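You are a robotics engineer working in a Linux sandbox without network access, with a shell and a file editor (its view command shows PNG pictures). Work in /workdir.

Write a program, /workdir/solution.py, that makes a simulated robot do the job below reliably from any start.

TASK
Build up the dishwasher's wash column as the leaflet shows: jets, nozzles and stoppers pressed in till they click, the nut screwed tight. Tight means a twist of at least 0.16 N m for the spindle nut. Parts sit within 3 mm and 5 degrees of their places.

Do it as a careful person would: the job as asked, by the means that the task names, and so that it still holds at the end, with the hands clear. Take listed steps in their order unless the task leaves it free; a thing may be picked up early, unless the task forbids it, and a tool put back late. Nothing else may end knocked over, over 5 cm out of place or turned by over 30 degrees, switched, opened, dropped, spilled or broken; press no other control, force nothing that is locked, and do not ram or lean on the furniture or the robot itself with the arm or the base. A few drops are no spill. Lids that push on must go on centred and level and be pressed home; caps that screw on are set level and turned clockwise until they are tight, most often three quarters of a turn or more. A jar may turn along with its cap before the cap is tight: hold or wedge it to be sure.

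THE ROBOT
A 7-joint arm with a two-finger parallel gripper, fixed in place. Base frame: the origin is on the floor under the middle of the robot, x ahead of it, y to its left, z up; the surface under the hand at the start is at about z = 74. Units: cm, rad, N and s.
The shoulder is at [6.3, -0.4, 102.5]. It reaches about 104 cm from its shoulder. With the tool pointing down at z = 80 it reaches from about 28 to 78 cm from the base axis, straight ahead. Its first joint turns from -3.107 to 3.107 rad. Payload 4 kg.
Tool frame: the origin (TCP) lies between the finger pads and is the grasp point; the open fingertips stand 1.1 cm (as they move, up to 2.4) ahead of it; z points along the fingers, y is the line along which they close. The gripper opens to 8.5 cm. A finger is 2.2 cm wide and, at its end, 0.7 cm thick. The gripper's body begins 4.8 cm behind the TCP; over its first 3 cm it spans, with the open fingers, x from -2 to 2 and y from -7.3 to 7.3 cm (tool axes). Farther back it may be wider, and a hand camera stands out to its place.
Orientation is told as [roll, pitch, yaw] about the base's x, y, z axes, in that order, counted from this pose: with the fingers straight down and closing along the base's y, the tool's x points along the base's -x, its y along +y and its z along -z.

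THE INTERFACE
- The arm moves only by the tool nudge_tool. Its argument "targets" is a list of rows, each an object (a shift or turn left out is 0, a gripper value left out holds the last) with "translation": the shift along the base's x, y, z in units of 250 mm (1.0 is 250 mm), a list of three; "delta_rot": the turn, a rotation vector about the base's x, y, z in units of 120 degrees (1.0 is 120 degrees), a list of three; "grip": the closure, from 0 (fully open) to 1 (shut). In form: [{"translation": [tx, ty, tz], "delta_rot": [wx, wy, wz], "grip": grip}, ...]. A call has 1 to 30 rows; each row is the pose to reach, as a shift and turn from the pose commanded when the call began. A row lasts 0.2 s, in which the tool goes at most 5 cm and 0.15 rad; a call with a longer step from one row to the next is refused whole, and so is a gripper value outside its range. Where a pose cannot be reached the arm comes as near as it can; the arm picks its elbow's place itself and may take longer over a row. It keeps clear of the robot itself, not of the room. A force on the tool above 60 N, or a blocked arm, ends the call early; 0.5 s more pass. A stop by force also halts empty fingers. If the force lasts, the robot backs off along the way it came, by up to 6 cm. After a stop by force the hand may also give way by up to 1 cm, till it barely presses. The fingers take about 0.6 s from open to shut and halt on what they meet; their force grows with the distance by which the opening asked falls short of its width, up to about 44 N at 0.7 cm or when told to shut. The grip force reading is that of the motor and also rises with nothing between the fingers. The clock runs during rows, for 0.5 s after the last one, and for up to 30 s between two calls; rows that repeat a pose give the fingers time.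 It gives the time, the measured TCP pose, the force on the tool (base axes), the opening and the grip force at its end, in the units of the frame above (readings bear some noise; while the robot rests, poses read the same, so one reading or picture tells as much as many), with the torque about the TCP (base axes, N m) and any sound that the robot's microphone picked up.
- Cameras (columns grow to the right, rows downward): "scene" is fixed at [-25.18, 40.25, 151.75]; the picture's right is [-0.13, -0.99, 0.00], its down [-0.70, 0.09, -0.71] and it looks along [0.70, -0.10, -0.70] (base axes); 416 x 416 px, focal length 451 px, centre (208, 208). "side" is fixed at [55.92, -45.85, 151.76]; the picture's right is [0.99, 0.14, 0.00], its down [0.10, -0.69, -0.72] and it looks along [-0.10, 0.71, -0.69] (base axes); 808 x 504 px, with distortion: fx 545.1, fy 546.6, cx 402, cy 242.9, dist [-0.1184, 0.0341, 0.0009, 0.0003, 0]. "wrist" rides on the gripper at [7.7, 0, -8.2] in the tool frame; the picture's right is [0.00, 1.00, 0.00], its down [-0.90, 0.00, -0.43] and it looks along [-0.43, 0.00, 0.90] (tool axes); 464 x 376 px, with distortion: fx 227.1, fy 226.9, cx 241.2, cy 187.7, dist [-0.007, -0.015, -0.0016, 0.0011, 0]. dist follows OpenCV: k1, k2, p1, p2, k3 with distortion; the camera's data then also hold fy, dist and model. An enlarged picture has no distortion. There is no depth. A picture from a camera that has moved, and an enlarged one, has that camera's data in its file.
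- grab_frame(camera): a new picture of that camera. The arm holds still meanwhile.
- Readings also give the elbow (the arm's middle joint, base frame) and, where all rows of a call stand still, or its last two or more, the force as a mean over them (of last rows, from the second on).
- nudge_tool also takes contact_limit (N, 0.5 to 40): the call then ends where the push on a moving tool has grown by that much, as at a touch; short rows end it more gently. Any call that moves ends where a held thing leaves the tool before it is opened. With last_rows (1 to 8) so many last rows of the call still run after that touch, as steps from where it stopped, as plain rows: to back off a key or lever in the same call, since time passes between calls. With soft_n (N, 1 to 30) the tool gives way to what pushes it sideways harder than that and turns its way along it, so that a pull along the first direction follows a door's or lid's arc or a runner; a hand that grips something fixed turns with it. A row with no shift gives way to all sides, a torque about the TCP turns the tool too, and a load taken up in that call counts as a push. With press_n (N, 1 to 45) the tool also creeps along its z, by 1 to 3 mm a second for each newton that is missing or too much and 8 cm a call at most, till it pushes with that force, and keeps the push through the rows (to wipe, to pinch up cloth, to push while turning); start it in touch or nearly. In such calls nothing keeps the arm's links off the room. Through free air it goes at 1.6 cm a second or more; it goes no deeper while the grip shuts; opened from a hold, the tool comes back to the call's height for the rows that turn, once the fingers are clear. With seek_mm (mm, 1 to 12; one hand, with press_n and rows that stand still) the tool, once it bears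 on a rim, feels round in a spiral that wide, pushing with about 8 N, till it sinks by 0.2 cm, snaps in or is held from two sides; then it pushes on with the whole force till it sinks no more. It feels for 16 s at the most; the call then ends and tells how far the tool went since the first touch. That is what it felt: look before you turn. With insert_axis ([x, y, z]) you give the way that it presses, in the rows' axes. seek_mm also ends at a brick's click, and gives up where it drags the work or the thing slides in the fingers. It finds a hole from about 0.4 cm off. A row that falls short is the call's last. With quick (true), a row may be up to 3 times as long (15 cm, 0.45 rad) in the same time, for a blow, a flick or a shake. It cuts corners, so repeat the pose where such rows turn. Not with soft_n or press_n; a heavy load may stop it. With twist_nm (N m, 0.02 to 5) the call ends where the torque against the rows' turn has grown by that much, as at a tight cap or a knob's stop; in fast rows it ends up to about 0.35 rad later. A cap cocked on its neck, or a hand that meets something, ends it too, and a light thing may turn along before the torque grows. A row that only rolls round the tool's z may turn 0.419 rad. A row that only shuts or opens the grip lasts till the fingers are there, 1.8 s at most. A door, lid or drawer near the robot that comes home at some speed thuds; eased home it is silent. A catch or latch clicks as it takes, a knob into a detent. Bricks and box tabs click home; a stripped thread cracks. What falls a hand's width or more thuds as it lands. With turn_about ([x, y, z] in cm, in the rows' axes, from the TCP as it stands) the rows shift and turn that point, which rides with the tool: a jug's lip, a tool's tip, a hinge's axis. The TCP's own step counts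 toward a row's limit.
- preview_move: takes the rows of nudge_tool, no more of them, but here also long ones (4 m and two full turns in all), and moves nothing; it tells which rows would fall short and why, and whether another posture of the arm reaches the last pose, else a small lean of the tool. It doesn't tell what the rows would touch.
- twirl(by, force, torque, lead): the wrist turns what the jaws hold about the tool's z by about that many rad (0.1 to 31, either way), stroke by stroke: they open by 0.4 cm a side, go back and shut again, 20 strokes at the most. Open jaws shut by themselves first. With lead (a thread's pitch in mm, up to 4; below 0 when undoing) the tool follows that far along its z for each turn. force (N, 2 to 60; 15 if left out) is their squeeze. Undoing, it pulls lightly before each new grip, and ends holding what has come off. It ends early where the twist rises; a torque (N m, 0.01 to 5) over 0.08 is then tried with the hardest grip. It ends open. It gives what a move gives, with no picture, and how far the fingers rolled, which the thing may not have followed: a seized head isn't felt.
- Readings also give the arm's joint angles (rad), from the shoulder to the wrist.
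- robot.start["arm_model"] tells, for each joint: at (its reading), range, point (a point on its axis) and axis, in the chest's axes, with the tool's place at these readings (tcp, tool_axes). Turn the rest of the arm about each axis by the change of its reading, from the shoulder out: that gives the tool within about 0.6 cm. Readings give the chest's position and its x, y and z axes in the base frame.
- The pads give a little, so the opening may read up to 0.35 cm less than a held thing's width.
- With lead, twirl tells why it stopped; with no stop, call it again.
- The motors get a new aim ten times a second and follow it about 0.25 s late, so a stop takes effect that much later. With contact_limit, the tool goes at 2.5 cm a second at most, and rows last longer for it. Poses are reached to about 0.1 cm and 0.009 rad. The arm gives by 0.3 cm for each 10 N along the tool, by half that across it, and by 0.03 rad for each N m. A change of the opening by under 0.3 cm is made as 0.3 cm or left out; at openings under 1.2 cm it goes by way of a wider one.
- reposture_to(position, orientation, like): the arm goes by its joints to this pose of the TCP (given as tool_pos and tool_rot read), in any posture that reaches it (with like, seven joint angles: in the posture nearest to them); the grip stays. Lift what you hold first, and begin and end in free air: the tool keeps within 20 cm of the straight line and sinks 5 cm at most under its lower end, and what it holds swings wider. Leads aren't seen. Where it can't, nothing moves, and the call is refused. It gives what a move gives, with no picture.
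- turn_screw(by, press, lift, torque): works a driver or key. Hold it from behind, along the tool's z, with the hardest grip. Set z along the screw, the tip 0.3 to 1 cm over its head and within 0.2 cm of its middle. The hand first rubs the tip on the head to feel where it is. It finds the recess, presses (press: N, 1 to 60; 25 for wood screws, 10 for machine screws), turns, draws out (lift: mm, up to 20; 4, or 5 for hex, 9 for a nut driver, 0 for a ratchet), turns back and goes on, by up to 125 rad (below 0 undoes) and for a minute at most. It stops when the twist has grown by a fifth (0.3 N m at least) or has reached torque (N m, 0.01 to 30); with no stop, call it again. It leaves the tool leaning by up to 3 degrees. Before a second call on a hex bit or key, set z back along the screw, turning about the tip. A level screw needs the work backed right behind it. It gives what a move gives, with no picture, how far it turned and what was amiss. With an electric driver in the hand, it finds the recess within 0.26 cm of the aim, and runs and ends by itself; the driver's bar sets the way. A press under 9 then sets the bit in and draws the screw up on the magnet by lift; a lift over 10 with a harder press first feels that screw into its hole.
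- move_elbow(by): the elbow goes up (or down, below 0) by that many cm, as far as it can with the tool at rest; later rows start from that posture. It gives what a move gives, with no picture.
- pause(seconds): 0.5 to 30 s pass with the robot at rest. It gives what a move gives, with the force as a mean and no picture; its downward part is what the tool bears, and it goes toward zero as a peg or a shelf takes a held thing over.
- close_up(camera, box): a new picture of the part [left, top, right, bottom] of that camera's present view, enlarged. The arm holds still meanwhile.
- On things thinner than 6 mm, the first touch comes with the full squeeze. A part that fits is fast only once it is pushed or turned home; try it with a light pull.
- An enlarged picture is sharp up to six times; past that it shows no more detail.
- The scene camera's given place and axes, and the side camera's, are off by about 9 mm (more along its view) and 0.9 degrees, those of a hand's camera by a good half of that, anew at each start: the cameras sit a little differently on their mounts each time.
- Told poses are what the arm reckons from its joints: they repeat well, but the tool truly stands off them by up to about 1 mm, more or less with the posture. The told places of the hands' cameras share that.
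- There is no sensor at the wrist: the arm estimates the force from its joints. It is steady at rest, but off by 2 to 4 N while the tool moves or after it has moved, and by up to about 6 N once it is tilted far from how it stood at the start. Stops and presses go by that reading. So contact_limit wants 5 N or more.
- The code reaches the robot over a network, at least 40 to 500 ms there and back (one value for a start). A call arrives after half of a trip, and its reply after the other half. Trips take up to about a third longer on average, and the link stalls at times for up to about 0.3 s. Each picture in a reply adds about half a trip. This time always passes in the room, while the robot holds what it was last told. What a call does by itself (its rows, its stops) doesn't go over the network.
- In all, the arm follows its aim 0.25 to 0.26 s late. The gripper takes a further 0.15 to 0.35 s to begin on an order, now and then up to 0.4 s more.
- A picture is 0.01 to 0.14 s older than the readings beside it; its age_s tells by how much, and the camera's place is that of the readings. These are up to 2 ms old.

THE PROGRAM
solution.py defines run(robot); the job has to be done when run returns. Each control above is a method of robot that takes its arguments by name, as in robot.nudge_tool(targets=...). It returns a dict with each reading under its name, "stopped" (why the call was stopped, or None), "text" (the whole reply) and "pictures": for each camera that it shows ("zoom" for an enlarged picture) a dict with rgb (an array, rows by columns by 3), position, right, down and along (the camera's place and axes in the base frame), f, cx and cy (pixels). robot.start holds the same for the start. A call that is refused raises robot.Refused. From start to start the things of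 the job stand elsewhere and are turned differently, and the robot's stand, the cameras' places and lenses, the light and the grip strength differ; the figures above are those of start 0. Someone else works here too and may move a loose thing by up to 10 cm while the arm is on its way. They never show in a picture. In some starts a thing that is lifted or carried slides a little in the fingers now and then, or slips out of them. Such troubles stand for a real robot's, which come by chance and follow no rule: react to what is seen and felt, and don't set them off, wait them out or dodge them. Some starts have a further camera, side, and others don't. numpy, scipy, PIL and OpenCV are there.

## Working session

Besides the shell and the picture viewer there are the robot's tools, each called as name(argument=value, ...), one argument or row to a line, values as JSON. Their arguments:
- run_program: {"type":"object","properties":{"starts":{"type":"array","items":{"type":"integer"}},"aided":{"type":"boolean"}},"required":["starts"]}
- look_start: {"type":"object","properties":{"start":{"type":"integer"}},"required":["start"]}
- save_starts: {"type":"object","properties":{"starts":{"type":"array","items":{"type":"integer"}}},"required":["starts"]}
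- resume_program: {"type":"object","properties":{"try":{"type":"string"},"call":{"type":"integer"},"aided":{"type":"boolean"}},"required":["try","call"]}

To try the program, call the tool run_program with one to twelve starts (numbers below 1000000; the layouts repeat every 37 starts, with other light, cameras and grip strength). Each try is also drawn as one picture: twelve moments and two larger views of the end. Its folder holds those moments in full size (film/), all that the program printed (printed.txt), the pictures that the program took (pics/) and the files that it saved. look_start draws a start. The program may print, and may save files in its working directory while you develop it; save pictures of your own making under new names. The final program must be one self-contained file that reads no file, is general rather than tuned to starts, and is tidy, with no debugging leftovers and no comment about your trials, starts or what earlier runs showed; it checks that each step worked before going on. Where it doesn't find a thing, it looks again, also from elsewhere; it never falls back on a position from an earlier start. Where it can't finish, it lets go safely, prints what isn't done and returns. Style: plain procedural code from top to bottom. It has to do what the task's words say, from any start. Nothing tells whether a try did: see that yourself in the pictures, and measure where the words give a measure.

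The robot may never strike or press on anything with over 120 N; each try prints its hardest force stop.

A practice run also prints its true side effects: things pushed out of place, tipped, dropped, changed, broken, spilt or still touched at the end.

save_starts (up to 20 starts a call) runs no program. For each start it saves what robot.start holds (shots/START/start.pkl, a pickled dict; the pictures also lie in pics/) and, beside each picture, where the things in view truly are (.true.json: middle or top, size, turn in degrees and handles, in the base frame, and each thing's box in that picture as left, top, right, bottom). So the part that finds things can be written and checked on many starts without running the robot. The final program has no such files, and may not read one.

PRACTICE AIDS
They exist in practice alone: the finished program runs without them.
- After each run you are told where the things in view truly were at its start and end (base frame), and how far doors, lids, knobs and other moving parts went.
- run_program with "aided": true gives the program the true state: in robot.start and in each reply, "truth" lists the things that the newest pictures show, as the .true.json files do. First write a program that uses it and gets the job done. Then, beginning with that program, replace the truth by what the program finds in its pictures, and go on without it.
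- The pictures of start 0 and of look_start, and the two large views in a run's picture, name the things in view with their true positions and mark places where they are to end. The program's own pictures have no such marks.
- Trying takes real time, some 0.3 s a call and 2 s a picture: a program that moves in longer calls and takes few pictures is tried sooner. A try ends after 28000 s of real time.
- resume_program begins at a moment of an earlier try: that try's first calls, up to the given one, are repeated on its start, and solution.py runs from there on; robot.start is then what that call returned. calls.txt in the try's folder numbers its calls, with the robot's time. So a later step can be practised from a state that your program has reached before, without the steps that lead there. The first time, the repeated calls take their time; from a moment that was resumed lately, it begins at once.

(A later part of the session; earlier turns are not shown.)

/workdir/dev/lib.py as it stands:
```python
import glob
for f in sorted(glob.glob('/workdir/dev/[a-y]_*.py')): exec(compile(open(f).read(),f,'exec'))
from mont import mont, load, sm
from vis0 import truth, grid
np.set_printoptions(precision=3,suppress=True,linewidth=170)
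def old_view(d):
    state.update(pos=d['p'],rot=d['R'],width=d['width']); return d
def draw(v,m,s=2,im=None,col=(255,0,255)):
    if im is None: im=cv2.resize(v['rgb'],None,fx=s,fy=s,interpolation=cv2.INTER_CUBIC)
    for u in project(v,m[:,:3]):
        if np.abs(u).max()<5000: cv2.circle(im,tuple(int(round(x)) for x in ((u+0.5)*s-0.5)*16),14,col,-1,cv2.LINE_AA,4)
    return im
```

run_program(
  starts=[32,33,34,35,36,57,58,64,197,60,61,62],
)

```text
start 32: the program ran to its end; ended at 1488 s after 881 calls; force stops 0; side effects: none; picture: runs/046_start32/film.png
truly, at the start (base frame, cm): wash column middle [41.2, 30.5, 81.1], turned 111.0 degrees; filter cup middle [41.4, 54.8, 76.1], turned -108.0 degrees; filter cup middle [69.2, 31.7, 76.1], turned 102.0 degrees; drain bung middle [67.3, 24.6, 76.2], turned -152.0 degrees; slip ring middle [25.5, 40.3, 74.8], turned -45.0 degrees; slip ring middle [51.1, 10.8, 74.8], turned 69.0 degrees; spacer bush middle [31.3, 45.6, 75.2], turned 121.0 degrees; wash arm middle [22.4, 56.4, 76.5], turned 37.0 degrees; rinse arm middle [69.7, 13.1, 76.2], turned 45.0 degrees; wash jet middle [26.7, 46.7, 75.2], turned -83.0 degrees; wash jet middle [23.6, 43.6, 75.2], turned 47.0 degrees; wash jet middle [27.6, 51.6, 75.7], turned -45.0 degrees; wash jet middle [36.1, 56.1, 75.2], turned -161.0 degrees; arm stopper middle [18.4, 69.2, 75.0], turned -4.0 degrees; arm stopper middle [38.2, 62.2, 75.6], turned -45.0 degrees; rinse nozzle middle [57.4, 3.3, 75.1], turned 149.0 degrees
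truly, at the end (base frame, cm): wash column middle [41.2, 30.5, 81.1], turned 111.0 degrees; filter cup middle [37.9, 35.8, 76.5], turned -136.0 degrees; filter cup middle [42.4, 24.3, 76.5], turned -103.0 degrees; drain bung middle [45.6, 32.2, 76.6], turned 142.0 degrees; slip ring middle [41.2, 30.4, 79.4], turned 12.0 degrees; slip ring middle [41.2, 30.5, 86.4], turned 78.0 degrees; spacer bush middle [41.2, 30.4, 83.2], turned 119.0 degrees; wash arm middle [41.2, 30.4, 81.1], turned 111.0 degrees; rinse arm middle [41.2, 30.5, 85.0], turned 21.0 degrees; wash jet middle [44.8, 21.1, 81.7], turned -6.0 degrees; wash jet middle [43.1, 25.6, 81.7], turned 15.0 degrees; wash jet middle [39.4, 35.3, 81.7], turned 0.0 degrees; wash jet middle [37.6, 39.8, 81.7], turned -150.0 degrees; arm stopper middle [46.4, 16.9, 81.7], turned 167.0 degrees; arm stopper middle [36.0, 44.0, 81.7], turned 80.0 degrees; rinse nozzle middle [53.3, 35.2, 85.5], turned -97.0 degrees

start 33: the program ran to its end; ended at 1603 s after 980 calls; force stops 1, the hardest at 63 N; side effects: none; picture: runs/046_start33/film.png
truly, at the start (base frame, cm): wash column middle [49.0, -24.4, 81.1], turned -85.0 degrees; filter cup middle [57.8, -4.7, 76.1], turned -18.0 degrees; filter cup middle [62.8, -43.1, 76.1], turned -108.0 degrees; drain bung middle [56.2, -50.8, 76.2], turned 110.0 degrees; slip ring middle [36.5, -4.5, 74.8], turned -90.0 degrees; slip ring middle [34.9, -41.5, 74.8], turned -13.0 degrees; spacer bush middle [47.4, -7.4, 75.2], turned 100.0 degrees; wash arm middle [48.5, 9.0, 76.5], turned 0.0 degrees; rinse arm middle [48.5, -55.0, 76.2], turned 0.0 degrees; wash jet middle [37.4, -0.5, 75.2], turned 12.0 degrees; wash jet middle [30.0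, -0.4, 74.8], turned 138.0 degrees; wash jet middle [59.2, 18.7, 74.8], turned -88.0 degrees; wash jet middle [46.8, -1.2, 75.2], turned -134.0 degrees; arm stopper middle [51.5, 15.7, 75.0], turned 147.0 degrees; arm stopper middle [61.0, 2.0, 75.6], turned -90.0 degrees; rinse nozzle middle [38.6, -43.3, 75.1], turned 17.0 degrees
truly, at the end (base frame, cm): wash column middle [49.0, -24.4, 81.1], turned -85.0 degrees; filter cup middle [50.8, -30.5, 76.5], turned 174.0 degrees; filter cup middle [49.7, -18.1, 76.5], turned 160.0 degrees; drain bung middle [44.3, -24.8, 76.6], turned 161.0 degrees; slip ring middle [49.0, -24.3, 86.4], turned -67.0 degrees; slip ring middle [49.0, -24.4, 79.4], turned -35.0 degrees; spacer bush middle [49.0, -24.4, 83.2], turned -82.0 degrees; wash arm middle [49.0, -24.4, 81.1], turned -85.0 degrees; rinse arm middle [49.0, -24.3, 85.0], turned -175.0 degrees; wash jet middle [48.1, -14.5, 81.7], turned -167.0 degrees; wash jet middle [48.5, -19.2, 81.7], turned 175.0 degrees; wash jet middle [49.8, -34.4, 81.7], turned -176.0 degrees; wash jet middle [49.4, -29.6, 81.7], turned -140.0 degrees; arm stopper middle [50.2, -38.9, 81.7], turned 26.0 degrees; arm stopper middle [47.7, -10.0, 81.7], turned 134.0 degrees; rinse nozzle middle [55.5, -23.8, 85.5], turned 173.0 degrees

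start 34: the program ran to its end; ended at 1560 s after 907 calls; force stops 0; side effects: none; picture: runs/046_start34/film.png
truly, at the start (base frame, cm): wash column middle [45.3, 30.5, 81.1], turned 58.0 degrees; filter cup middle [45.5, 50.9, 76.1], turned -99.0 degrees; filter cup middle [66.4, 24.7, 76.1], turned 102.0 degrees; drain bung middle [73.3, 19.1, 76.2], turned -66.0 degrees; slip ring middle [26.8, 34.4, 74.8], turned 44.0 degrees; slip ring middle [55.2, 10.6, 74.8], turned -45.0 degrees; spacer bush middle [33.9, 40.7, 75.2], turned -129.0 degrees; wash arm middle [31.0, 62.6, 76.4], turned -136.0 degrees; rinse arm middle [74.5, 12.1, 76.2], turned 43.0 degrees; wash jet middle [11.7, 48.6, 74.8], turned -91.0 degrees; wash jet middle [23.4, 47.5, 75.2], turned 97.0 degrees; wash jet middle [31.1, 48.1, 75.7], turned -45.0 degrees; wash jet middle [31.2, 52.4, 75.2], turned 72.0 degrees; arm stopper middle [38.1, 59.1, 75.4], turned 147.0 degrees; arm stopper middle [41.7, 58.7, 75.6], turned -45.0 degrees; rinse nozzle middle [64.4, -0.7, 75.1], turned -145.0 degrees
truly, at the end (base frame, cm): wash column middle [45.3, 30.5, 81.1], turned 58.0 degrees; filter cup middle [41.0, 25.9, 76.5], turned -82.0 degrees; filter cup middle [47.6, 36.5, 76.5], turned 110.0 degrees; drain bung middle [49.3, 28.0, 76.6], turned 62.0 degrees; slip ring middle [45.3, 30.5, 86.4], turned -23.0 degrees; slip ring middle [45.3, 30.5, 79.4], turned -25.0 degrees; spacer bush middle [45.3, 30.5, 83.2], turned 161.0 degrees; wash arm middle [45.3, 30.5, 81.1], turned -122.0 degrees; rinse arm middle [45.4, 30.6, 85.0], turned -32.0 degrees; wash jet middle [50.6, 39.0, 81.7], turned 147.0 degrees; wash jet middle [40.0, 22.0, 81.7], turned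 110.0 degrees; wash jet middle [48.1, 35.0, 81.7], turned -82.0 degrees; wash jet middle [42.6, 26.1, 81.7], turned -162.0 degrees; arm stopper middle [53.0, 42.9, 81.7], turned 49.0 degrees; arm stopper middle [37.7, 18.2, 81.7], turned -137.0 degrees; rinse nozzle middle [56.4, 23.7, 85.5], turned 171.0 degrees

start 35: the program ran to its end; ended at 826 s after 573 calls; force stops 0; side effects: none; picture: runs/046_start35/film.png
truly, at the start (base frame, cm): wash column middle [53.9, 26.8, 81.1], turned -38.0 degrees; filter cup middle [45.5, 45.6, 76.1], turned 11.0 degrees; filter cup middle [75.0, 23.3, 76.1], turned -45.0 degrees; drain bung middle [75.9, 9.3, 76.2], turned 79.0 degrees; slip ring middle [32.5, 34.6, 74.8], turned 167.0 degrees; slip ring middle [58.7, 7.1, 74.8], turned -45.0 degrees; spacer bush middle [43.8, 36.1, 74.8], turned 129.0 degrees; wash arm middle [31.5, 51.3, 76.5], turned 45.0 degrees; rinse arm middle [79.7, 4.8, 75.9], turned -135.0 degrees; wash jet middle [22.8, 33.3, 74.8], turned -125.0 degrees; wash jet middle [29.4, 43.4, 75.2], turned -20.0 degrees; wash jet middle [37.4, 53.8, 75.2], turned 103.0 degrees; wash jet middle [30.3, 64.2, 74.8], turned -71.0 degrees; arm stopper middle [25.2, 58.2, 75.0], turned -29.0 degrees; arm stopper middle [43.1, 56.8, 75.4], turned -161.0 degrees; rinse nozzle middle [71.9, 4.7, 75.1], turned -152.0 degrees
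truly, at the end (base frame, cm): wash column middle [53.9, 26.8, 81.1], turned -38.0 degrees; filter cup middle [59.5, 24.0, 76.5], turned 12.0 degrees; filter cup middle [49.8, 31.7, 76.5], turned -80.0 degrees; drain bung middle [51.0, 23.1, 76.6], turned -152.0 degrees; slip ring middle [32.5, 34.6, 74.8], turned 167.0 degrees; slip ring middle [54.0, 26.9, 79.4], turned -23.0 degrees; spacer bush middle [53.9, 26.8, 83.2], turned 29.0 degrees; wash arm middle [54.0, 26.9, 81.1], turned 24.0 degrees; rinse arm middle [79.7, 4.8, 75.9], turned -135.0 degrees; wash jet middle [44.8, 22.9, 81.7], turned -10.0 degrees; wash jet middle [58.7, 29.0, 81.7], turned -85.0 degrees; wash jet middle [63.1, 30.9, 81.7], turned 132.0 degrees; wash jet middle [49.2, 24.8, 81.7], turned -92.0 degrees; arm stopper middle [40.7, 21.1, 81.7], turned 89.0 degrees; arm stopper middle [67.3, 32.7, 81.7], turned 147.0 degrees; rinse nozzle middle [71.9, 4.7, 75.1], turned -152.0 degrees
  811 571 ENDED Unfinished('the rinse arm lies where the hand cannot take it')

start 36: the program ran to its end; ended at 1840 s after 1104 calls; force stops 0; side effects: none; picture: runs/046_start36/film.png
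truly, at the start (base frame, cm): wash column middle [42.9, -6.5, 81.1], turned -175.0 degrees; filter cup middle [61.0, 11.8, 76.1], turned 54.0 degrees; filter cup middle [70.1, -33.0, 75.7], turned 170.0 degrees; drain bung middle [56.8, -32.6, 76.2], turned -168.0 degrees; slip ring middle [37.9, 11.8, 74.8], turned -106.0 degrees; slip ring middle [35.1, -27.6, 74.8], turned -160.0 degrees; spacer bush middle [43.3, 4.5, 74.8], turned -37.0 degrees; wash arm middle [48.5, 24.0, 76.5], turned 0.0 degrees; rinse arm middle [48.5, -40.0, 76.2], turned 0.0 degrees; wash jet middle [33.5, 17.4, 75.2], turned 30.0 degrees; wash jet middle [34.8, 29.2, 74.8], turned 50.0 degrees; wash jet middle [49.6, 34.3, 74.8], turned 26.0 degrees; wash jet middle [62.8, 18.6, 75.2], turned -93.0 degrees; arm stopper middle [57.6, 29.1, 75.0], turned 39.0 degrees; arm stopper middle [46.1, 35.0, 75.0], turned -150.0 degrees; rinse nozzle middle [41.9, -29.8, 75.1], turned 49.0 degrees
truly, at the end (base frame, cm): wash column middle [42.9, -6.5, 81.1], turned -175.0 degrees; filter cup middle [49.2, -7.1, 76.5], turned -103.0 degrees; filter cup middle [36.9, -8.2, 76.5], turned -104.0 degrees; drain bung middle [42.6, -1.8, 76.6], turned 141.0 degrees; slip ring middle [42.9, -6.5, 86.4], turned 146.0 degrees; slip ring middle [42.9, -6.5, 79.4], turned 146.0 degrees; spacer bush middle [43.0, -6.5, 83.2], turned -113.0 degrees; wash arm middle [43.0, -6.5, 81.1], turned -175.0 degrees; rinse arm middle [42.9, -6.5, 85.0], turned -85.0 degrees; wash jet middle [52.9, -5.6, 81.7], turned -99.0 degrees; wash jet middle [48.2, -6.0, 81.7], turned 156.0 degrees; wash jet middle [37.8, -6.9, 81.7], turned -67.0 degrees; wash jet middle [33.0, -7.4, 81.7], turned -87.0 degrees; arm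 stopper middle [28.5, -7.7, 81.7], turned -175.0 degrees; arm stopper middle [57.4, -5.2, 81.7], turned 77.0 degrees; rinse nozzle middle [42.3, 0.0, 85.5], turned -93.0 degrees

start 57: the program ran to its end; ended at 1753 s after 1001 calls; force stops 0; side effects: none; picture: runs/046_start57/film.png
truly, at the start (base frame, cm): wash column middle [43.7, 26.3, 81.1], turned -54.0 degrees; filter cup middle [38.4, 43.3, 76.1], turned 14.0 degrees; filter cup middle [70.9, 24.0, 76.1], turned -109.0 degrees; drain bung middle [74.9, 17.9, 76.2], turned -135.0 degrees; slip ring middle [25.4, 33.2, 74.8], turned -45.0 degrees; slip ring middle [56.0, 9.2, 74.8], turned 134.0 degrees; spacer bush middle [32.4, 36.6, 75.2], turned 91.0 degrees; wash arm middle [26.7, 53.5, 76.5], turned -134.0 degrees; rinse arm middle [69.6, 6.0, 76.2], turned 45.0 degrees; wash jet middle [17.1, 48.4, 75.3], turned -52.0 degrees; wash jet middle [15.3, 33.3, 74.8], turned -141.0 degrees; wash jet middle [30.5, 41.2, 75.2], turned 73.0 degrees; wash jet middle [18.8, 63.4, 74.8], turned -58.0 degrees; arm stopper middle [23.1, 57.1, 75.1], turned 44.0 degrees; arm stopper middle [37.3, 49.2, 75.4], turned 45.0 degrees; rinse nozzle middle [56.2, -1.2, 75.1], turned 31.0 degrees
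truly, at the end (base frame, cm): wash column middle [43.7, 26.3, 81.1], turned -54.0 degrees; filter cup middle [48.3, 22.0, 76.5], turned 16.0 degrees; filter cup middle [41.1, 32.2, 76.5], turned 72.0 degrees; drain bung middle [39.9, 23.6, 76.6], turned -60.0 degrees; slip ring middle [43.7, 26.3, 86.4], turned -39.0 degrees; slip ring middle [43.7, 26.3, 79.4], turned 134.0 degrees; spacer bush middle [43.7, 26.3, 83.2], turned -94.0 degrees; wash arm middle [43.7, 26.3, 81.1], turned 125.0 degrees; rinse arm middle [43.7, 26.4, 85.0], turned 36.0 degrees; wash jet middle [40.7, 30.5, 81.8], turned 55.0 degrees; wash jet middle [37.9, 34.4, 81.7], turned -159.0 degrees; wash jet middle [46.7, 22.1, 81.7], turned 99.0 degrees; wash jet middle [49.5, 18.2, 81.7], turned -134.0 degrees; arm stopper middle [52.1, 14.5, 81.7], turned -75.0 degrees; arm stopper middle [35.3, 38.1, 81.7], turned 36.0 degrees; rinse nozzle middle [49.0, 30.1, 85.5], turned 160.0 degrees

start 58: the program ran to its end; ended at 1944 s after 876 calls; force stops 0; side effects: none; picture: runs/046_start58/film.png
truly, at the start (base frame, cm): wash column middle [51.3, 39.8, 81.1], turned 44.0 degrees; filter cup middle [42.3, 58.5, 76.1], turned -92.0 degrees; filter cup middle [69.6, 35.0, 76.1], turned -22.0 degrees; drain bung middle [76.4, 29.7, 76.2], turned -45.0 degrees; slip ring middle [27.7, 40.5, 74.8], turned 99.0 degrees; slip ring middle [55.2, 13.7, 74.8], turned -175.0 degrees; spacer bush middle [38.5, 43.9, 74.8], turned -96.0 degrees; wash arm middle [27.9, 61.9, 76.5], turned 45.0 degrees; rinse arm middle [76.8, 19.5, 76.0], turned 39.0 degrees; wash jet middle [19.6, 48.2, 75.2], turned 27.0 degrees; wash jet middle [27.5, 47.7, 75.2], turned -97.0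 degrees; wash jet middle [34.1, 52.9, 75.2], turned -103.0 degrees; wash jet middle [25.2, 70.1, 74.8], turned 171.0 degrees; arm stopper middle [34.0, 64.2, 75.6], turned -103.0 degrees; arm stopper middle [18.5, 67.6, 75.0], turned 44.0 degrees; rinse nozzle middle [75.3, 6.4, 74.7], turned 148.0 degrees
truly, at the end (base frame, cm): wash column middle [51.3, 39.8, 81.1], turned 44.0 degrees; filter cup middle [54.9, 44.9, 76.5], turned 88.0 degrees; filter cup middle [46.0, 36.4, 76.5], turned -58.0 degrees; drain bung middle [54.6, 36.4, 76.6], turned 49.0 degrees; slip ring middle [51.3, 39.8, 86.4], turned 18.0 degrees; slip ring middle [51.2, 39.8, 79.4], turned -170.0 degrees; spacer bush middle [51.3, 39.8, 83.2], turned 174.0 degrees; wash arm middle [51.3, 39.8, 81.1], turned 44.0 degrees; rinse arm middle [51.3, 39.8, 85.0], turned -46.0 degrees; wash jet middle [58.5, 46.8, 81.7], turned 134.0 degrees; wash jet middle [44.1, 32.9, 81.7], turned 142.0 degrees; wash jet middle [55.0, 43.4, 81.7], turned -45.0 degrees; wash jet middle [47.5, 36.2, 81.7], turned 142.0 degrees; arm stopper middle [40.8, 29.8, 81.7], turned 179.0 degrees; arm stopper middle [61.7, 49.9, 81.7], turned 27.0 degrees; rinse nozzle middle [46.8, 44.5, 85.5], turned -120.0 degrees

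start 64: the program ran to its end; ended at 1875 s after 872 calls; force stops 0; side effects: none; picture: runs/046_start64/film.png
truly, at the start (base frame, cm): wash column middle [48.4, 36.2, 81.1], turned -52.0 degrees; filter cup middle [47.1, 74.1, 75.7], turned -83.0 degrees; filter cup middle [87.1, 34.2, 75.7], turned -152.0 degrees; drain bung middle [73.9, 27.2, 76.2], turned -38.0 degrees; slip ring middle [29.0, 40.3, 74.8], turned 127.0 degrees; slip ring middle [58.7, 17.9, 74.8], turned 71.0 degrees; spacer bush middle [33.9, 46.9, 75.2], turned -172.0 degrees; wash arm middle [27.9, 61.9, 76.5], turned 45.0 degrees; rinse arm middle [74.1, 15.6, 76.2], turned 45.0 degrees; wash jet middle [18.3, 45.3, 74.8], turned -166.0 degrees; wash jet middle [27.6, 51.6, 75.7], turned -45.0 degrees; wash jet middle [30.0, 58.5, 75.2], turned -106.0 degrees; wash jet middle [22.0, 66.1, 74.8], turned -168.0 degrees; arm stopper middle [28.0, 76.5, 75.0], turned -144.0 degrees; arm stopper middle [41.7, 65.8, 75.6], turned -45.0 degrees; rinse nozzle middle [68.1, 14.3, 75.1], turned 55.0 degrees
truly, at the end (base frame, cm): wash column middle [48.4, 36.2, 81.1], turned -52.0 degrees; filter cup middle [53.2, 32.1, 76.5], turned 0.0 degrees; filter cup middle [45.5, 41.8, 76.5], turned 114.0 degrees; drain bung middle [44.6, 33.3, 76.6], turned -25.0 degrees; slip ring middle [48.3, 36.2, 86.4], turned 57.0 degrees; slip ring middle [48.4, 36.3, 79.4], turned 137.0 degrees; spacer bush middle [48.4, 36.3, 83.2], turned -58.0 degrees; wash arm middle [48.4, 36.3, 81.1], turned 128.0 degrees; rinse arm middle [48.3, 36.3, 85.0], turned 38.0 degrees; wash jet middle [51.6, 32.2, 81.8], turned -178.0 degrees; wash jet middle [54.5, 28.4, 81.7], turned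 -17.0 degrees; wash jet middle [45.2, 40.4, 81.7], turned -95.0 degrees; wash jet middle [42.3, 44.2, 81.7], turned 8.0 degrees; arm stopper middle [39.5, 47.8, 81.7], turned -101.0 degrees; arm stopper middle [57.3, 24.8, 81.7], turned -77.0 degrees; rinse nozzle middle [58.5, 44.4, 85.5], turned -17.0 degrees

start 197: the program ran to its end; ended at 1708 s after 927 calls; force stops 0; side effects: none; picture: runs/046_start197/film.png
truly, at the start (base frame, cm): wash column middle [58.7, 30.5, 81.1], turned -43.0 degrees; filter cup middle [49.3, 47.3, 76.1], turned -82.0 degrees; filter cup middle [94.9, 26.3, 75.7], turned -5.0 degrees; drain bung middle [83.4, 22.7, 76.2], turned -45.0 degrees; slip ring middle [36.7, 35.9, 74.8], turned 36.0 degrees; slip ring middle [62.3, 7.2, 74.8], turned -125.0 degrees; spacer bush middle [43.8, 44.6, 75.2], turned -45.0 degrees; wash arm middle [35.0, 54.8, 76.5], turned 45.0 degrees; rinse arm middle [80.3, 9.6, 76.2], turned 45.0 degrees; wash jet middle [37.1, 41.8, 75.2], turned -98.0 degrees; wash jet middle [31.6, 37.8, 75.2], turned 146.0 degrees; wash jet middle [26.1, 59.2, 74.8], turned 61.0 degrees; wash jet middle [29.6, 64.4, 74.8], turned 159.0 degrees; arm stopper middle [44.4, 57.3, 75.5], turned -68.0 degrees; arm stopper middle [42.1, 48.8, 75.4], turned 123.0 degrees; rinse nozzle middle [74.5, 9.0, 75.1], turned 140.0 degrees
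truly, at the end (base frame, cm): wash column middle [58.7, 30.5, 81.1], turned -43.0 degrees; filter cup middle [64.0, 27.3, 76.5], turned -7.0 degrees; filter cup middle [54.9, 35.6, 76.5], turned -34.0 degrees; drain bung middle [55.5, 27.0, 76.6], turned 70.0 degrees; slip ring middle [58.7, 30.5, 79.4], turned 67.0 degrees; slip ring middle [58.7, 30.4, 86.4], turned -126.0 degrees; spacer bush middle [58.8, 30.5, 83.2], turned -122.0 degrees; wash arm middle [58.8, 30.5, 81.1], turned -43.0 degrees; rinse arm middle [58.8, 30.5, 85.0], turned 48.0 degrees; wash jet middle [54.9, 34.0, 81.7], turned -106.0 degrees; wash jet middle [51.4, 37.2, 81.7], turned -134.0 degrees; wash jet middle [62.6, 26.9, 81.7], turned -123.0 degrees; wash jet middle [66.1, 23.7, 81.7], turned -123.0 degrees; arm stopper middle [48.1, 40.3, 81.7], turned -172.0 degrees; arm stopper middle [69.4, 20.6, 81.7], turned -118.0 degrees; rinse nozzle middle [67.5, 40.0, 85.5], turned 146.0 degrees

start 60: the program ran to its end; ended at 1624 s after 969 calls; force stops 0; side effects: none; picture: runs/046_start60/film.png
truly, at the start (base frame, cm): wash column middle [36.7, 26.3, 81.1], turned -119.0 degrees; filter cup middle [37.5, 49.8, 76.1], turned -111.0 degrees; filter cup middle [61.9, 24.0, 76.1], turned -72.0 degrees; drain bung middle [66.5, 19.5, 76.2], turned 145.0 degrees; slip ring middle [21.9, 36.8, 74.8], turned -45.0 degrees; slip ring middle [48.1, 10.6, 74.8], turned -45.0 degrees; spacer bush middle [26.1, 40.7, 75.2], turned -1.0 degrees; wash arm middle [20.8, 54.8, 76.5], turned 45.0 degrees; rinse arm middle [66.1, 9.6, 76.2], turned 45.0 degrees; wash jet middle [13.7, 40.3, 75.2], turned 16.0 degrees; wash jet middle [19.5, 48.3, 75.2], turned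 18.0 degrees; wash jet middle [21.6, 67.2, 74.8], turned 16.0 degrees; wash jet middle [12.3, 60.6, 74.8], turned 25.0 degrees; arm stopper middle [26.6, 46.1, 75.4], turned 149.0 degrees; arm stopper middle [31.0, 50.0, 75.4], turned -165.0 degrees; rinse nozzle middle [58.4, -1.5, 75.1], turned -106.0 degrees
truly, at the end (base frame, cm): wash column middle [36.7, 26.3, 81.1], turned -119.0 degrees; filter cup middle [34.7, 20.2, 76.5], turned 170.0 degrees; filter cup middle [40.7, 31.2, 76.5], turned -67.0 degrees; drain bung middle [32.6, 28.6, 76.6], turned -20.0 degrees; slip ring middle [36.7, 26.3, 79.4], turned 159.0 degrees; slip ring middle [36.8, 26.3, 86.4], turned 103.0 degrees; spacer bush middle [36.7, 26.3, 83.2], turned -44.0 degrees; wash arm middle [36.7, 26.3, 81.1], turned 61.0 degrees; rinse arm middle [36.7, 26.3, 85.0], turned 151.0 degrees; wash jet middle [31.8, 17.6, 81.7], turned -152.0 degrees; wash jet middle [39.3, 30.9, 81.7], turned -65.0 degrees; wash jet middle [34.2, 21.8, 81.7], turned -35.0 degrees; wash jet middle [41.6, 35.1, 81.7], turned 142.0 degrees; arm stopper middle [29.6, 13.7, 81.7], turned -135.0 degrees; arm stopper middle [43.8, 39.0, 81.7], turned 119.0 degrees; rinse nozzle middle [48.0, 19.9, 85.5], turned -48.0 degrees

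start 61: the program ran to its end; ended at 1541 s after 905 calls; force stops 0; side effects: none; picture: runs/046_start61/film.png
truly, at the start (base frame, cm): wash column middle [47.7, -14.2, 81.1], turned 22.0 degrees; filter cup middle [56.5, 4.9, 76.1], turned -60.0 degrees; filter cup middle [55.4, -29.5, 76.1], turned 72.0 degrees; drain bung middle [56.6, -39.8, 76.2], turned -150.0 degrees; slip ring middle [36.9, 4.0, 74.8], turned -89.0 degrees; slip ring middle [36.5, -33.2, 74.8], turned -156.0 degrees; spacer bush middle [41.7, 5.4, 75.2], turned 163.0 degrees; wash arm middle [48.6, 17.7, 76.5], turned 1.0 degrees; rinse arm middle [48.5, -45.0, 76.2], turned 0.0 degrees; wash jet middle [38.1, 26.2, 74.8], turned 86.0 degrees; wash jet middle [33.3, 10.4, 75.2], turned 36.0 degrees; wash jet middle [52.7, 28.9, 74.8], turned 171.0 degrees; wash jet middle [52.3, 13.2, 75.2], turned 83.0 degrees; arm stopper middle [56.3, 10.8, 75.6], turned -89.0 degrees; arm stopper middle [54.7, 26.2, 75.0], turned -67.0 degrees; rinse nozzle middle [41.6, -34.1, 75.1], turned 2.0 degrees
truly, at the end (base frame, cm): wash column middle [47.7, -14.2, 81.1], turned 22.0 degrees; filter cup middle [52.9, -10.8, 76.5], turned -59.0 degrees; filter cup middle [41.4, -15.5, 76.5], turned 98.0 degrees; drain bung middle [49.4, -18.6, 76.6], turned -63.0 degrees; slip ring middle [47.7, -14.2, 86.4], turned -167.0 degrees; slip ring middle [47.7, -14.2, 79.4], turned 135.0 degrees; spacer bush middle [47.7, -14.2, 83.2], turned -169.0 degrees; wash arm middle [47.7, -14.2, 81.1], turned 22.0 degrees; rinse arm middle [47.7, -14.2, 85.0], turned -68.0 degrees; wash jet middle [57.0, -10.5, 81.7], turned 122.0 degrees; wash jet middle [38.4, -17.9, 81.7],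 turned 81.0 degrees; wash jet middle [52.6, -12.2, 81.7], turned 102.0 degrees; wash jet middle [42.9, -16.1, 81.7], turned -36.0 degrees; arm stopper middle [61.2, -8.8, 81.7], turned -22.0 degrees; arm stopper middle [34.3, -19.6, 81.7], turned -158.0 degrees; rinse nozzle middle [45.2, -8.3, 85.5], turned 109.0 degrees

start 62: the program ran to its end; ended at 2055 s after 1021 calls; force stops 0; side effects: none; picture: runs/046_start62/film.png
truly, at the start (base frame, cm): wash column middle [45.4, -23.3, 81.1], turned 93.0 degrees; filter cup middle [63.2, -4.3, 76.1], turned 33.0 degrees; filter cup middle [59.5, -41.5, 76.1], turned -90.0 degrees; drain bung middle [58.3, -50.9, 76.2], turned 179.0 degrees; slip ring middle [36.5, -4.5, 74.8], turned -90.0 degrees; slip ring middle [37.1, -43.3, 74.8], turned -127.0 degrees; spacer bush middle [48.4, -5.5, 75.2], turned 13.0 degrees; wash arm middle [52.4, 7.4, 76.5], turned 179.0 degrees; rinse arm middle [48.5, -55.0, 76.2], turned 0.0 degrees; wash jet middle [38.8, 14.3, 74.8], turned 160.0 degrees; wash jet middle [41.8, -0.6, 75.2], turned 54.0 degrees; wash jet middle [53.6, 10.7, 75.2], turned -86.0 degrees; wash jet middle [45.9, 20.5, 74.8], turned 154.0 degrees; arm stopper middle [50.2, -1.0, 75.4], turned 162.0 degrees; arm stopper middle [54.8, 20.3, 75.0], turned -114.0 degrees; rinse nozzle middle [32.7, -48.9, 75.1], turned 81.0 degrees
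truly, at the end (base frame, cm): wash column middle [45.4, -23.3, 81.1], turned 93.0 degrees; filter cup middle [44.4, -29.5, 77.5], turned -126.0 degrees; filter cup middle [43.8, -17.1, 76.5], turned -79.0 degrees; drain bung middle [50.1, -23.0, 76.6], turned 74.0 degrees; slip ring middle [45.4, -23.2, 86.5], turned -70.0 degrees; slip ring middle [45.4, -23.3, 79.4], turned 148.0 degrees; spacer bush middle [45.4, -23.3, 83.3], turned -52.0 degrees; wash arm middle [45.4, -23.3, 81.2], turned 93.0 degrees; rinse arm middle [45.4, -23.3, 85.1], turned -177.0 degrees; wash jet middle [45.1, -18.1, 81.5], turned -167.0 degrees; wash jet middle [44.8, -13.3, 81.3], turned 21.0 degrees; wash jet middle [45.7, -28.5, 82.0], turned -87.0 degrees; wash jet middle [46.0, -33.2, 82.2], turned -176.0 degrees; arm stopper middle [44.6, -8.8, 81.0], turned 56.0 degrees; arm stopper middle [46.2, -37.7, 82.4], turned 79.0 degrees; rinse nozzle middle [58.4, -22.6, 85.3], turned 97.0 degrees
```

```bash
cd /workdir/dev; for d in ../runs/046*; do echo $d $(tail -1 $d/out.txt | cut -c1-150) $(grep -c SETBACK $d/out.txt) press $(grep -c "press True" $d/out.txt) $(grep -c "tight True" $d/out.txt); done; grep -h SETBACK ../runs/046*/out.txt | cut -c1-170; echo; sed -n '/MOUNT bung/,/MOUNT ring/p' ../runs/046_start62/out.txt | head -120 | cut -c1-200
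```

```text
../runs/046_start197 1706 925 DONE 5 press 10 1
../runs/046_start32 1486 879 DONE 5 press 10 1
../runs/046_start33 1602 978 DONE 8 press 10 1
../runs/046_start34 1558 905 DONE 3 press 10 1
../runs/046_start35 811 571 ENDED Unfinished('the rinse arm lies where the hand cannot take it') 2 press 6 0
../runs/046_start36 1838 1102 DONE 5 press 10 1
../runs/046_start57 1751 999 DONE 3 press 10 1
../runs/046_start58 1940 874 DONE 5 press 10 1
../runs/046_start60 1623 967 DONE 3 press 10 1
../runs/046_start61 1540 903 DONE 1 press 10 1
../runs/046_start62 2052 1019 DONE 1 press 10 1
../runs/046_start64 1872 870 DONE 5 press 10 1
  465 296 !! SETBACK in take the stopper is not where it was [42.49 48.54 81.2 ] w 3.40 [0.81, 0.941, -0.248, 1.168, 0.232, 1.059, 1.285] #101
  757 476 !! SETBACK in take the jet has moved [37.15 41.9  80.41] w 2.32 [1.159, 0.787, 0.379, 1.564, -0.351, 0.86, 0.66] #132
  835 521 !! SETBACK in take the jet has moved [31.64 38.04 80.28] w 2.83 [0.761, 0.696, -0.323, 1.782, 0.311, 0.712, 0.185] #140
 1041 654 !! SETBACK in take the nozzle has moved [74.    8.12 80.44] w 2.13 [0.211, 1.096, 0.358, 0.846, -0.417, 1.206, -2.047] #165
 1147 712 !! SETBACK in take the nozzle has moved [78.94 20.51 80.57] w 3.65 [0.248, 1.119, -0.281, 0.859, 0.546, 0.934, -0.801] #174
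  603 429 !! SETBACK in slide_in the jet has slid in the fingers [39.18 25.59 84.97] w 1.57 [-0.197, 1.414, -0.621, 1.253, -0.422, 1.639, 2.377] #127
  644 456 !! SETBACK in slide_in the jet has slid in the fingers [39.22 25.53 84.99] w 1.57 [-0.03, 1.321, -0.26, 1.262, -0.674, 1.772, 2.595] #132
  862 593 !! SETBACK in take the nozzle has moved [58.03  4.24 80.56] w 2.16 [0.211, 0.794, 0.155, 1.497, -0.049, 0.906, 0.932] #159
  953 655 !! SETBACK in take the nozzle has moved [61.98 10.65 80.31] w 3.55 [0.353, 0.866, 0.307, 1.365, -0.279, 0.951, -0.979] #170
 1056 723 !! SETBACK in take the nozzle has moved [65.84 14.6  80.3 ] w 3.28 [0.061, 0.99, -0.382, 1.133, 0.358, 1.079, 1.689] #182
  218 159 !! SETBACK in take the bung is not where it was [ 55.91 -50.71  82.52] w 4.05 [-0.935, 1.082, -0.286, 0.824, 0.18, 1.107, 0.487] #75
  520 376 !! SETBACK in touch_down stopped in row 3: the force on the tool passed its limit at 63 N (the readings are from after the stop); the commanded pose is now the 
  612 441 !! SETBACK in take the jet has moved [46.81 -1.21 80.28] w 3.63 [0.251, 0.613, 0.4, 1.972, -0.379, 0.634, -1.316] #131
  952 673 !! SETBACK in take the nozzle has moved [ 55.   -45.46  80.37] w 2.84 [-0.672, 1.162, 0.218, 0.672, -0.164, 1.391, 0.585] #171
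 1000 705 !! SETBACK in take the nozzle has moved [ 38.6  -43.05  80.2 ] w 2.84 [-1.03, 0.815, -0.178, 1.475, 0.169, 0.869, -0.346] #177
 1078 758 !! SETBACK in take the nozzle has moved [ 33.36 -50.75  80.32] w 2.73 [-0.97, 0.873, 0.206, 1.332, -0.194, 0.956, -1.841] #186
 1110 776 !! SETBACK in travel stopped in row 1: the held thing left the tool; the commanded pose is now the measured one [ 36.87 -42.03  80.66] w 0.00 [-0.773, 0.768, 0.
 1140 800 !! SETBACK in slide_in the nozzle has slid in the fingers [ 35.09 -26.77  88.87] w 1.36 [-1.703, 1.285, -0.623, 1.478, -0.489, 1.52, 2.416] #193
  582 412 !! SETBACK in take the jet has moved [23.71 46.59 80.45] w 2.03 [1.152, 0.691, -0.024, 1.733, -0.073, 0.646, -2.419] #125
  669 474 !! SETBACK in take the jet has moved [31.16 52.5  80.27] w 3.76 [0.949, 0.911, -0.333, 1.297, 0.311, 0.983, 1.115] #137
 1074 722 !! SETBACK in touch_down stopped in row 3: the force on the tool changed by as much as was asked; the commanded pose now lies on the row's line, as far along as
  337 264 !! SETBACK in feel_in the wash arm has slid in the fingers [54.01 26.86 92.27] w 3.01 [0.667, 0.677, 0.291, 1.307, -0.197, 1.187, -1.031] #97
  727 514 !! SETBACK in take the jet is not where it was [60.38  6.61 80.53] w 2.96 [-0.066, 0.949, -0.316, 1.211, 0.202, 1.18, -0.48] #140
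  370 259 !! SETBACK in feel_in the wash arm has slid in the fingers [42.83 -6.53 92.31] w 3.00 [-0.476, 0.333, -0.379, 1.92, 0.147, 0.915, 0.115] #97
  411 287 !! SETBACK in travel stopped in row 13: the held thing left the tool; the commanded pose is now the measured one [57.33 -5.23 86.37] w 0.00 [-0.284, 0.691, -0.2
 1127 752 !! SETBACK in take the nozzle has moved [ 54.69 -36.7   80.24] w 2.77 [-0.529, 0.941, 0.244, 1.185, -0.225, 1.038, 0.202] #187
 1212 806 !! SETBACK in take the nozzle has moved [ 42.03 -29.8   80.23] w 3.56 [-0.689, 0.681, 0.005, 1.761, -0.003, 0.703, -0.977] #196
 1235 824 !! SETBACK in travel stopped in row 1: the held thing left the tool; the commanded pose is now the measured one [ 58.57 -29.18  81.83] w 0.00 [-0.447, 0.894, 0.
  659 431 !! SETBACK in slide_in the jet has slid in the fingers [46.57 30.52 85.05] w 1.56 [1.403, 1.307, 0.468, 1.21, 0.682, 1.541, -2.375] #127
  989 647 !! SETBACK in slide_in the nozzle has slid in the fingers [52.94 35.21 88.96] w 1.36 [1.405, 1.337, 0.564, 1.112, 0.803, 1.471, -2.253] #167
 1156 751 !! SETBACK in take the nozzle is not where it was [23.05 48.85 80.5 ] w 2.76 [1.08, 0.82, -0.227, 1.468, 0.152, 0.953, -0.588] #182
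  556 304 !! SETBACK in take the stopper has moved [33.33 64.34 80.47] w 3.67 [1.503, 1.189, 0.124, 0.85, 0.641, 1.189, -1.84] #106
  565 308 !! SETBACK in take the stopper is not where it was [33.66 63.82 80.46] w 3.67 [1.501, 1.178, 0.133, 0.873, 0.635, 1.178, -1.847] #107
  661 358 !! SETBACK in take the fingers missed the jet [35.12 52.57 76.96] w 3.01 [1.107, 0.993, 0.182, 1.185, -0.278, 1.026, -1.086] #116
 1266 647 !! SETBACK in take the nozzle has moved [65.83 24.3  80.36] w 2.75 [0.3, 1.007, -0.283, 1.061, 0.361, 1.066, 1.99] #168
 1334 680 !! SETBACK in take the nozzle has moved [61.8  20.06 80.33] w 3.56 [0.508, 0.916, 0.328, 1.258, -0.309, 1.018, -1.178] #174
  305 230 !! SETBACK in take the ring is not where it was [47.98 10.57 80.18] w 4.56 [0.56, 0.658, 0.457, 1.897, -0.435, 0.682, -1.936] #90
  533 381 !! SETBACK in take the jet has moved [19.43 48.19 80.27] w 3.65 [1.4, 0.735, 0.168, 1.641, -0.166, 0.782, -2.025] #120
  691 485 !! SETBACK in take the jet has moved [13.81 40.28 80.26] w 2.85 [1.497, 0.597, 0.173, 1.96, -0.18, 0.599, -0.401] #137
 1009 674 !! SETBACK in take the nozzle has moved [ 41.53 -32.99  80.47] w 1.85 [-0.93, 0.709, -0.339, 1.759, 0.454, 0.691, 1.995] #170
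 1356 742 !! SETBACK in take the nozzle has moved [ 60.47 -46.1   80.41] w 2.86 [-0.632, 1.255, 0.377, 0.466, -0.365, 1.443, -0.108] #183
  699 380 !! SETBACK in slide_in the jet has slid in the fingers [54.45 28.33 86.26] w 1.55 [0.668, 0.763, 0.262, 1.351, -0.208, 1.052, 0.115] #118
  817 441 !! SETBACK in take the jet has moved [30.03 58.53 80.25] w 3.76 [1.096, 1.005, -0.195, 1.044, 0.188, 1.108, 1.087] #129
 1153 615 !! SETBACK in slide_in the nozzle has slid in the fingers [53.36 40.23 89.98] w 1.36 [0.588, 0.892, -0.283, 0.972, 0.227, 1.312, -0.168] #161
 1225 658 !! SETBACK in take the nozzle has moved [67.77 14.35 80.33] w 2.75 [0.236, 1.002, 0.03, 1.026, -0.031, 1.122, -0.731] #170
 1347 718 !! SETBACK in take the nozzle has moved [57.65 11.51 80.25] w 2.65 [0.429, 0.803, 0.363, 1.529, -0.339, 0.878, 0.264] #179

  264 152 MOUNT bung
  264 152   > search
  264 152   plan bung seat [ 58.29 -50.84  76.25] tilt 2 lean 10 11 head 14 w 2.60 4.00 cost 0.49 0.11 short 0.05 
  270 154     fit refit_loose bung share 0.76 d [-0.01 -0.   -0.07] turn [ 0. -0. -1.] #74
  277 159     held d [-0.15  0.    0.18] y -0.00 -0 [0.54, 0.54] #75
  279 160    taken w 2.48 held [-0.26  0.    2.49] lean 12 [0.56, 0.54, 0.54] #75
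  279 160   seat [ 0.  -4.7  0. ] lean 12 head -109 short 0.02
  292 165     held d [-0.02  0.    0.03] y 0.00 -0 [0.47, 0.47] #76
  299 169    fed h 0.08 sag 0.00 
  303 173     fit sits bung share 0.88 d [ 0.02  0.02 -0.11] turn [-1.  1. -0.] #77
  303 173     fit sits bung share 0.88 d [ 0.02  0.02 -0.11] turn [-1.  1. -0.] #77
  303 173     fit sits bung share 0.29 d [0.02 0.01 0.08] turn [1. 0. 0.] #77
  303 173     fit sits bung share 0.85 d [ 0.01  0.01 -1.06] turn [-0.  0. -0.] #77
  303 173    sits True
  303 173 MOUNT cup
  303 173   > search
  303 173   plan cup seat [63.3  -4.23 76.31] tilt 0 lean 0 -0 head 94 w 4.30 5.70 cost 0.11 0.04 short 0.15 
  317 178     fit refit_loose cup share 0.69 d [-0.02  0.06 -0.15] turn [ 0. -0.  0.] #79
  326 184     held d [-0.1   0.    0.15] y 0.01 0 [0.59, 0.6] #80
  328 185    taken w 4.28 held [0.03 0.   4.25] lean -1 [0.6, 0.59, 0.6] #80
  328 185   seat [-6.2  1.2 -2.2] lean -1 head -29 short 0.14
  337 189     held d [-0.03  0.    0.03] y 0.00 -0 [0.65, 0.66] #81
  344 193    .feel_in 7 p [44.59, -29.75, 80.86] F [1.0, -4.7, 2.3] w 4.28 32.60 stop stopped in row 8: the force on the tool changed by 
  345 195     held d [-0.    0.    0.01] y 0.01 -0 [0.34, 0.37] #82
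  350 197    .feel_in 7 p [44.53, -29.46, 81.07] F [1.2, -2.2, 0.8] w 4.28 32.80 stop stopped in row 7: the force on the tool changed by 
  351 199     held d [-0.05  0.    0.06] y 0.01 -0 [0.23, 0.27] #83
  357 202    .feel_in 7 p [44.71, -29.79, 80.84] F [-0.7, -2.1, 2.3] w 4.28 32.40 stop stopped in row 8: the force on the tool changed by 
  358 204     held d [-0.07  0.    0.07] y 0.01 -0 [0.23, 0.22] #84
  362 206    .feel_in 7 p [44.6, -29.69, 80.88] F [2.2, -2.0, 1.5] w 4.28 32.60 stop stopped in row 8: the force on the tool changed by 
  364 208     held d [-0.    0.   -0.02] y -0.01 0 [0.25, 0.18] #85
  368 210    .feel_in 7 p [44.98, -29.64, 80.75] F [-0.1, -2.6, 2.2] w 4.28 32.40 stop stopped in row 8: the force on the tool changed by 
  370 212     held d [-0.02  0.    0.03] y 0.02 -0 [0.22, 0.17] #86
  378 217    .feel_in 7 p [44.5, -29.16, 81.03] F [0.6, -2.8, 3.8] w 4.28 32.80 stop stopped in row 7: the force on the tool changed by 
  379 219     held d [-0.04  0.    0.04] y 0.02 -0 [0.28, 0.25] #87
  386 222    .feel_in 7 p [44.89, -30.29, 80.02] F [0.0, -2.2, 1.1] w 4.25 31.80 stop stopped in row 3: the force on the tool changed by 
  386 222    fed h 0.95 sag 0.00 
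  390 226     fit sits cup share 0.26 d [-0.01 -0.05  0.26] turn [ 2.  1. -0.] #88
  390 226     fit sits cup share 0.21 d [-0.09 -0.06  0.26] turn [ 3. -1. -0.] #88
  390 226     fit sits cup share 0.16 d [-0.08 -0.1  -0.02] turn [ 1.  2. -0.] #88
  390 226     fit sits cup share 0.24 d [ 0.   -0.14 -0.35] turn [ 2.  2. -0.] #88
  392 228     fit sits cup share 0.34 d [-0.  -0.  -0.1] turn [-0. -0. -0.] #89
  392 228     fit sits cup share 0.47 d [-0.    0.04 -0.03] turn [-3. -0.  0.] #89
  392 228     fit sits cup share 0.32 d [ 0.   -0.01 -0.02] turn [ 0. -0.  0.] #89
  392 228     fit sits cup share 0.33 d [-0.    0.03 -0.27] turn [-2. -0. -0.] #89
  392 228    sits True
  392 228 MOUNT cup
  392 228   > search
  392 228   plan cup seat [ 59.53 -41.44  76.13] tilt 0 lean 0 -0 head -22 w 4.30 5.70 cost 0.15 0.17 short 0.16 
  397 230     fit refit_loose cup share 0.60 d [ 0.04 -0.07  0.04] turn [-0. -0. -0.] #91
  406 236     held d [ 0.02  0.   -0.01] y 0.01 -0 [0.6, 0.53] #92
  408 237    taken w 4.22 held [0.05 0.   4.28] lean -1 [0.52, 0.6, 0.53] #92
  408 237   seat [ 6.2  1.2 -2.2] lean -1 head -22 short 0.12
  414 241     held d [ 0.01  0.   -0.01] y -0.01 -0 [0.58, 0.59] #93
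  420 244    fed h 0.17 sag 0.00 
  424 248     fit sits cup share 0.53 d [ 0.03 -0.07  0.18] turn [-1.  0. -0.] #94
  424 248     fit sits cup share 0.42 d [0.05 0.04 0.09] turn [-1. -0. -0.] #94
  424 248     fit sits cup share 0.35 d [ 0.04  0.04 -0.74] turn [-2. -3. -0.] #94
  424 248     fit sits cup share 0.42 d [ 0.12 -0.18 -0.44] turn [-1. -0. -0.] #94
  424 248    sits True
  424 248 MOUNT ring
```

```bash
cd /workdir/dev; cat pv.py; python3 pv.py 046_start62 "[79,80,81,82,83,84,87,88,89,91,93,94]" 4 0.9
```

```text
# pv.py RUN idx cols scale : pictures with the fitted outlines
import sys; sys.path.insert(0,'/workdir/dev')
from lib import *
L=load(sys.argv[1]); byn={d['n']:d for d in L if 'n' in d}
a=sys.argv[2]
idx=eval(a) if a[0]=='[' or a.startswith('range') else [n for n,d in byn.items() if any(x in str(d['tag']) for x in a.split(','))]
ims=[]
for n in idx:
    v=byn[n]; im=v['rgb'].copy()
    if len(sys.argv)<6:
      for (kind,pos,rot),col in zip(v.get('fits',[]),[(0,255,0),(255,0,255),(0,255,255),(255,255,0)]*9):
        e=seen_edges(v,kind,pos,rot) if 'hand' in v else outline(kind,None)
        if len(e): im=draw(v,placed(e,pos,rot),1,im,col)
    ims.append(im)
mont(ims,int(sys.argv[3]),labels=[f"{n} {byn[n]['tag']}" for n in idx],scale=float(sys.argv[4]))
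```

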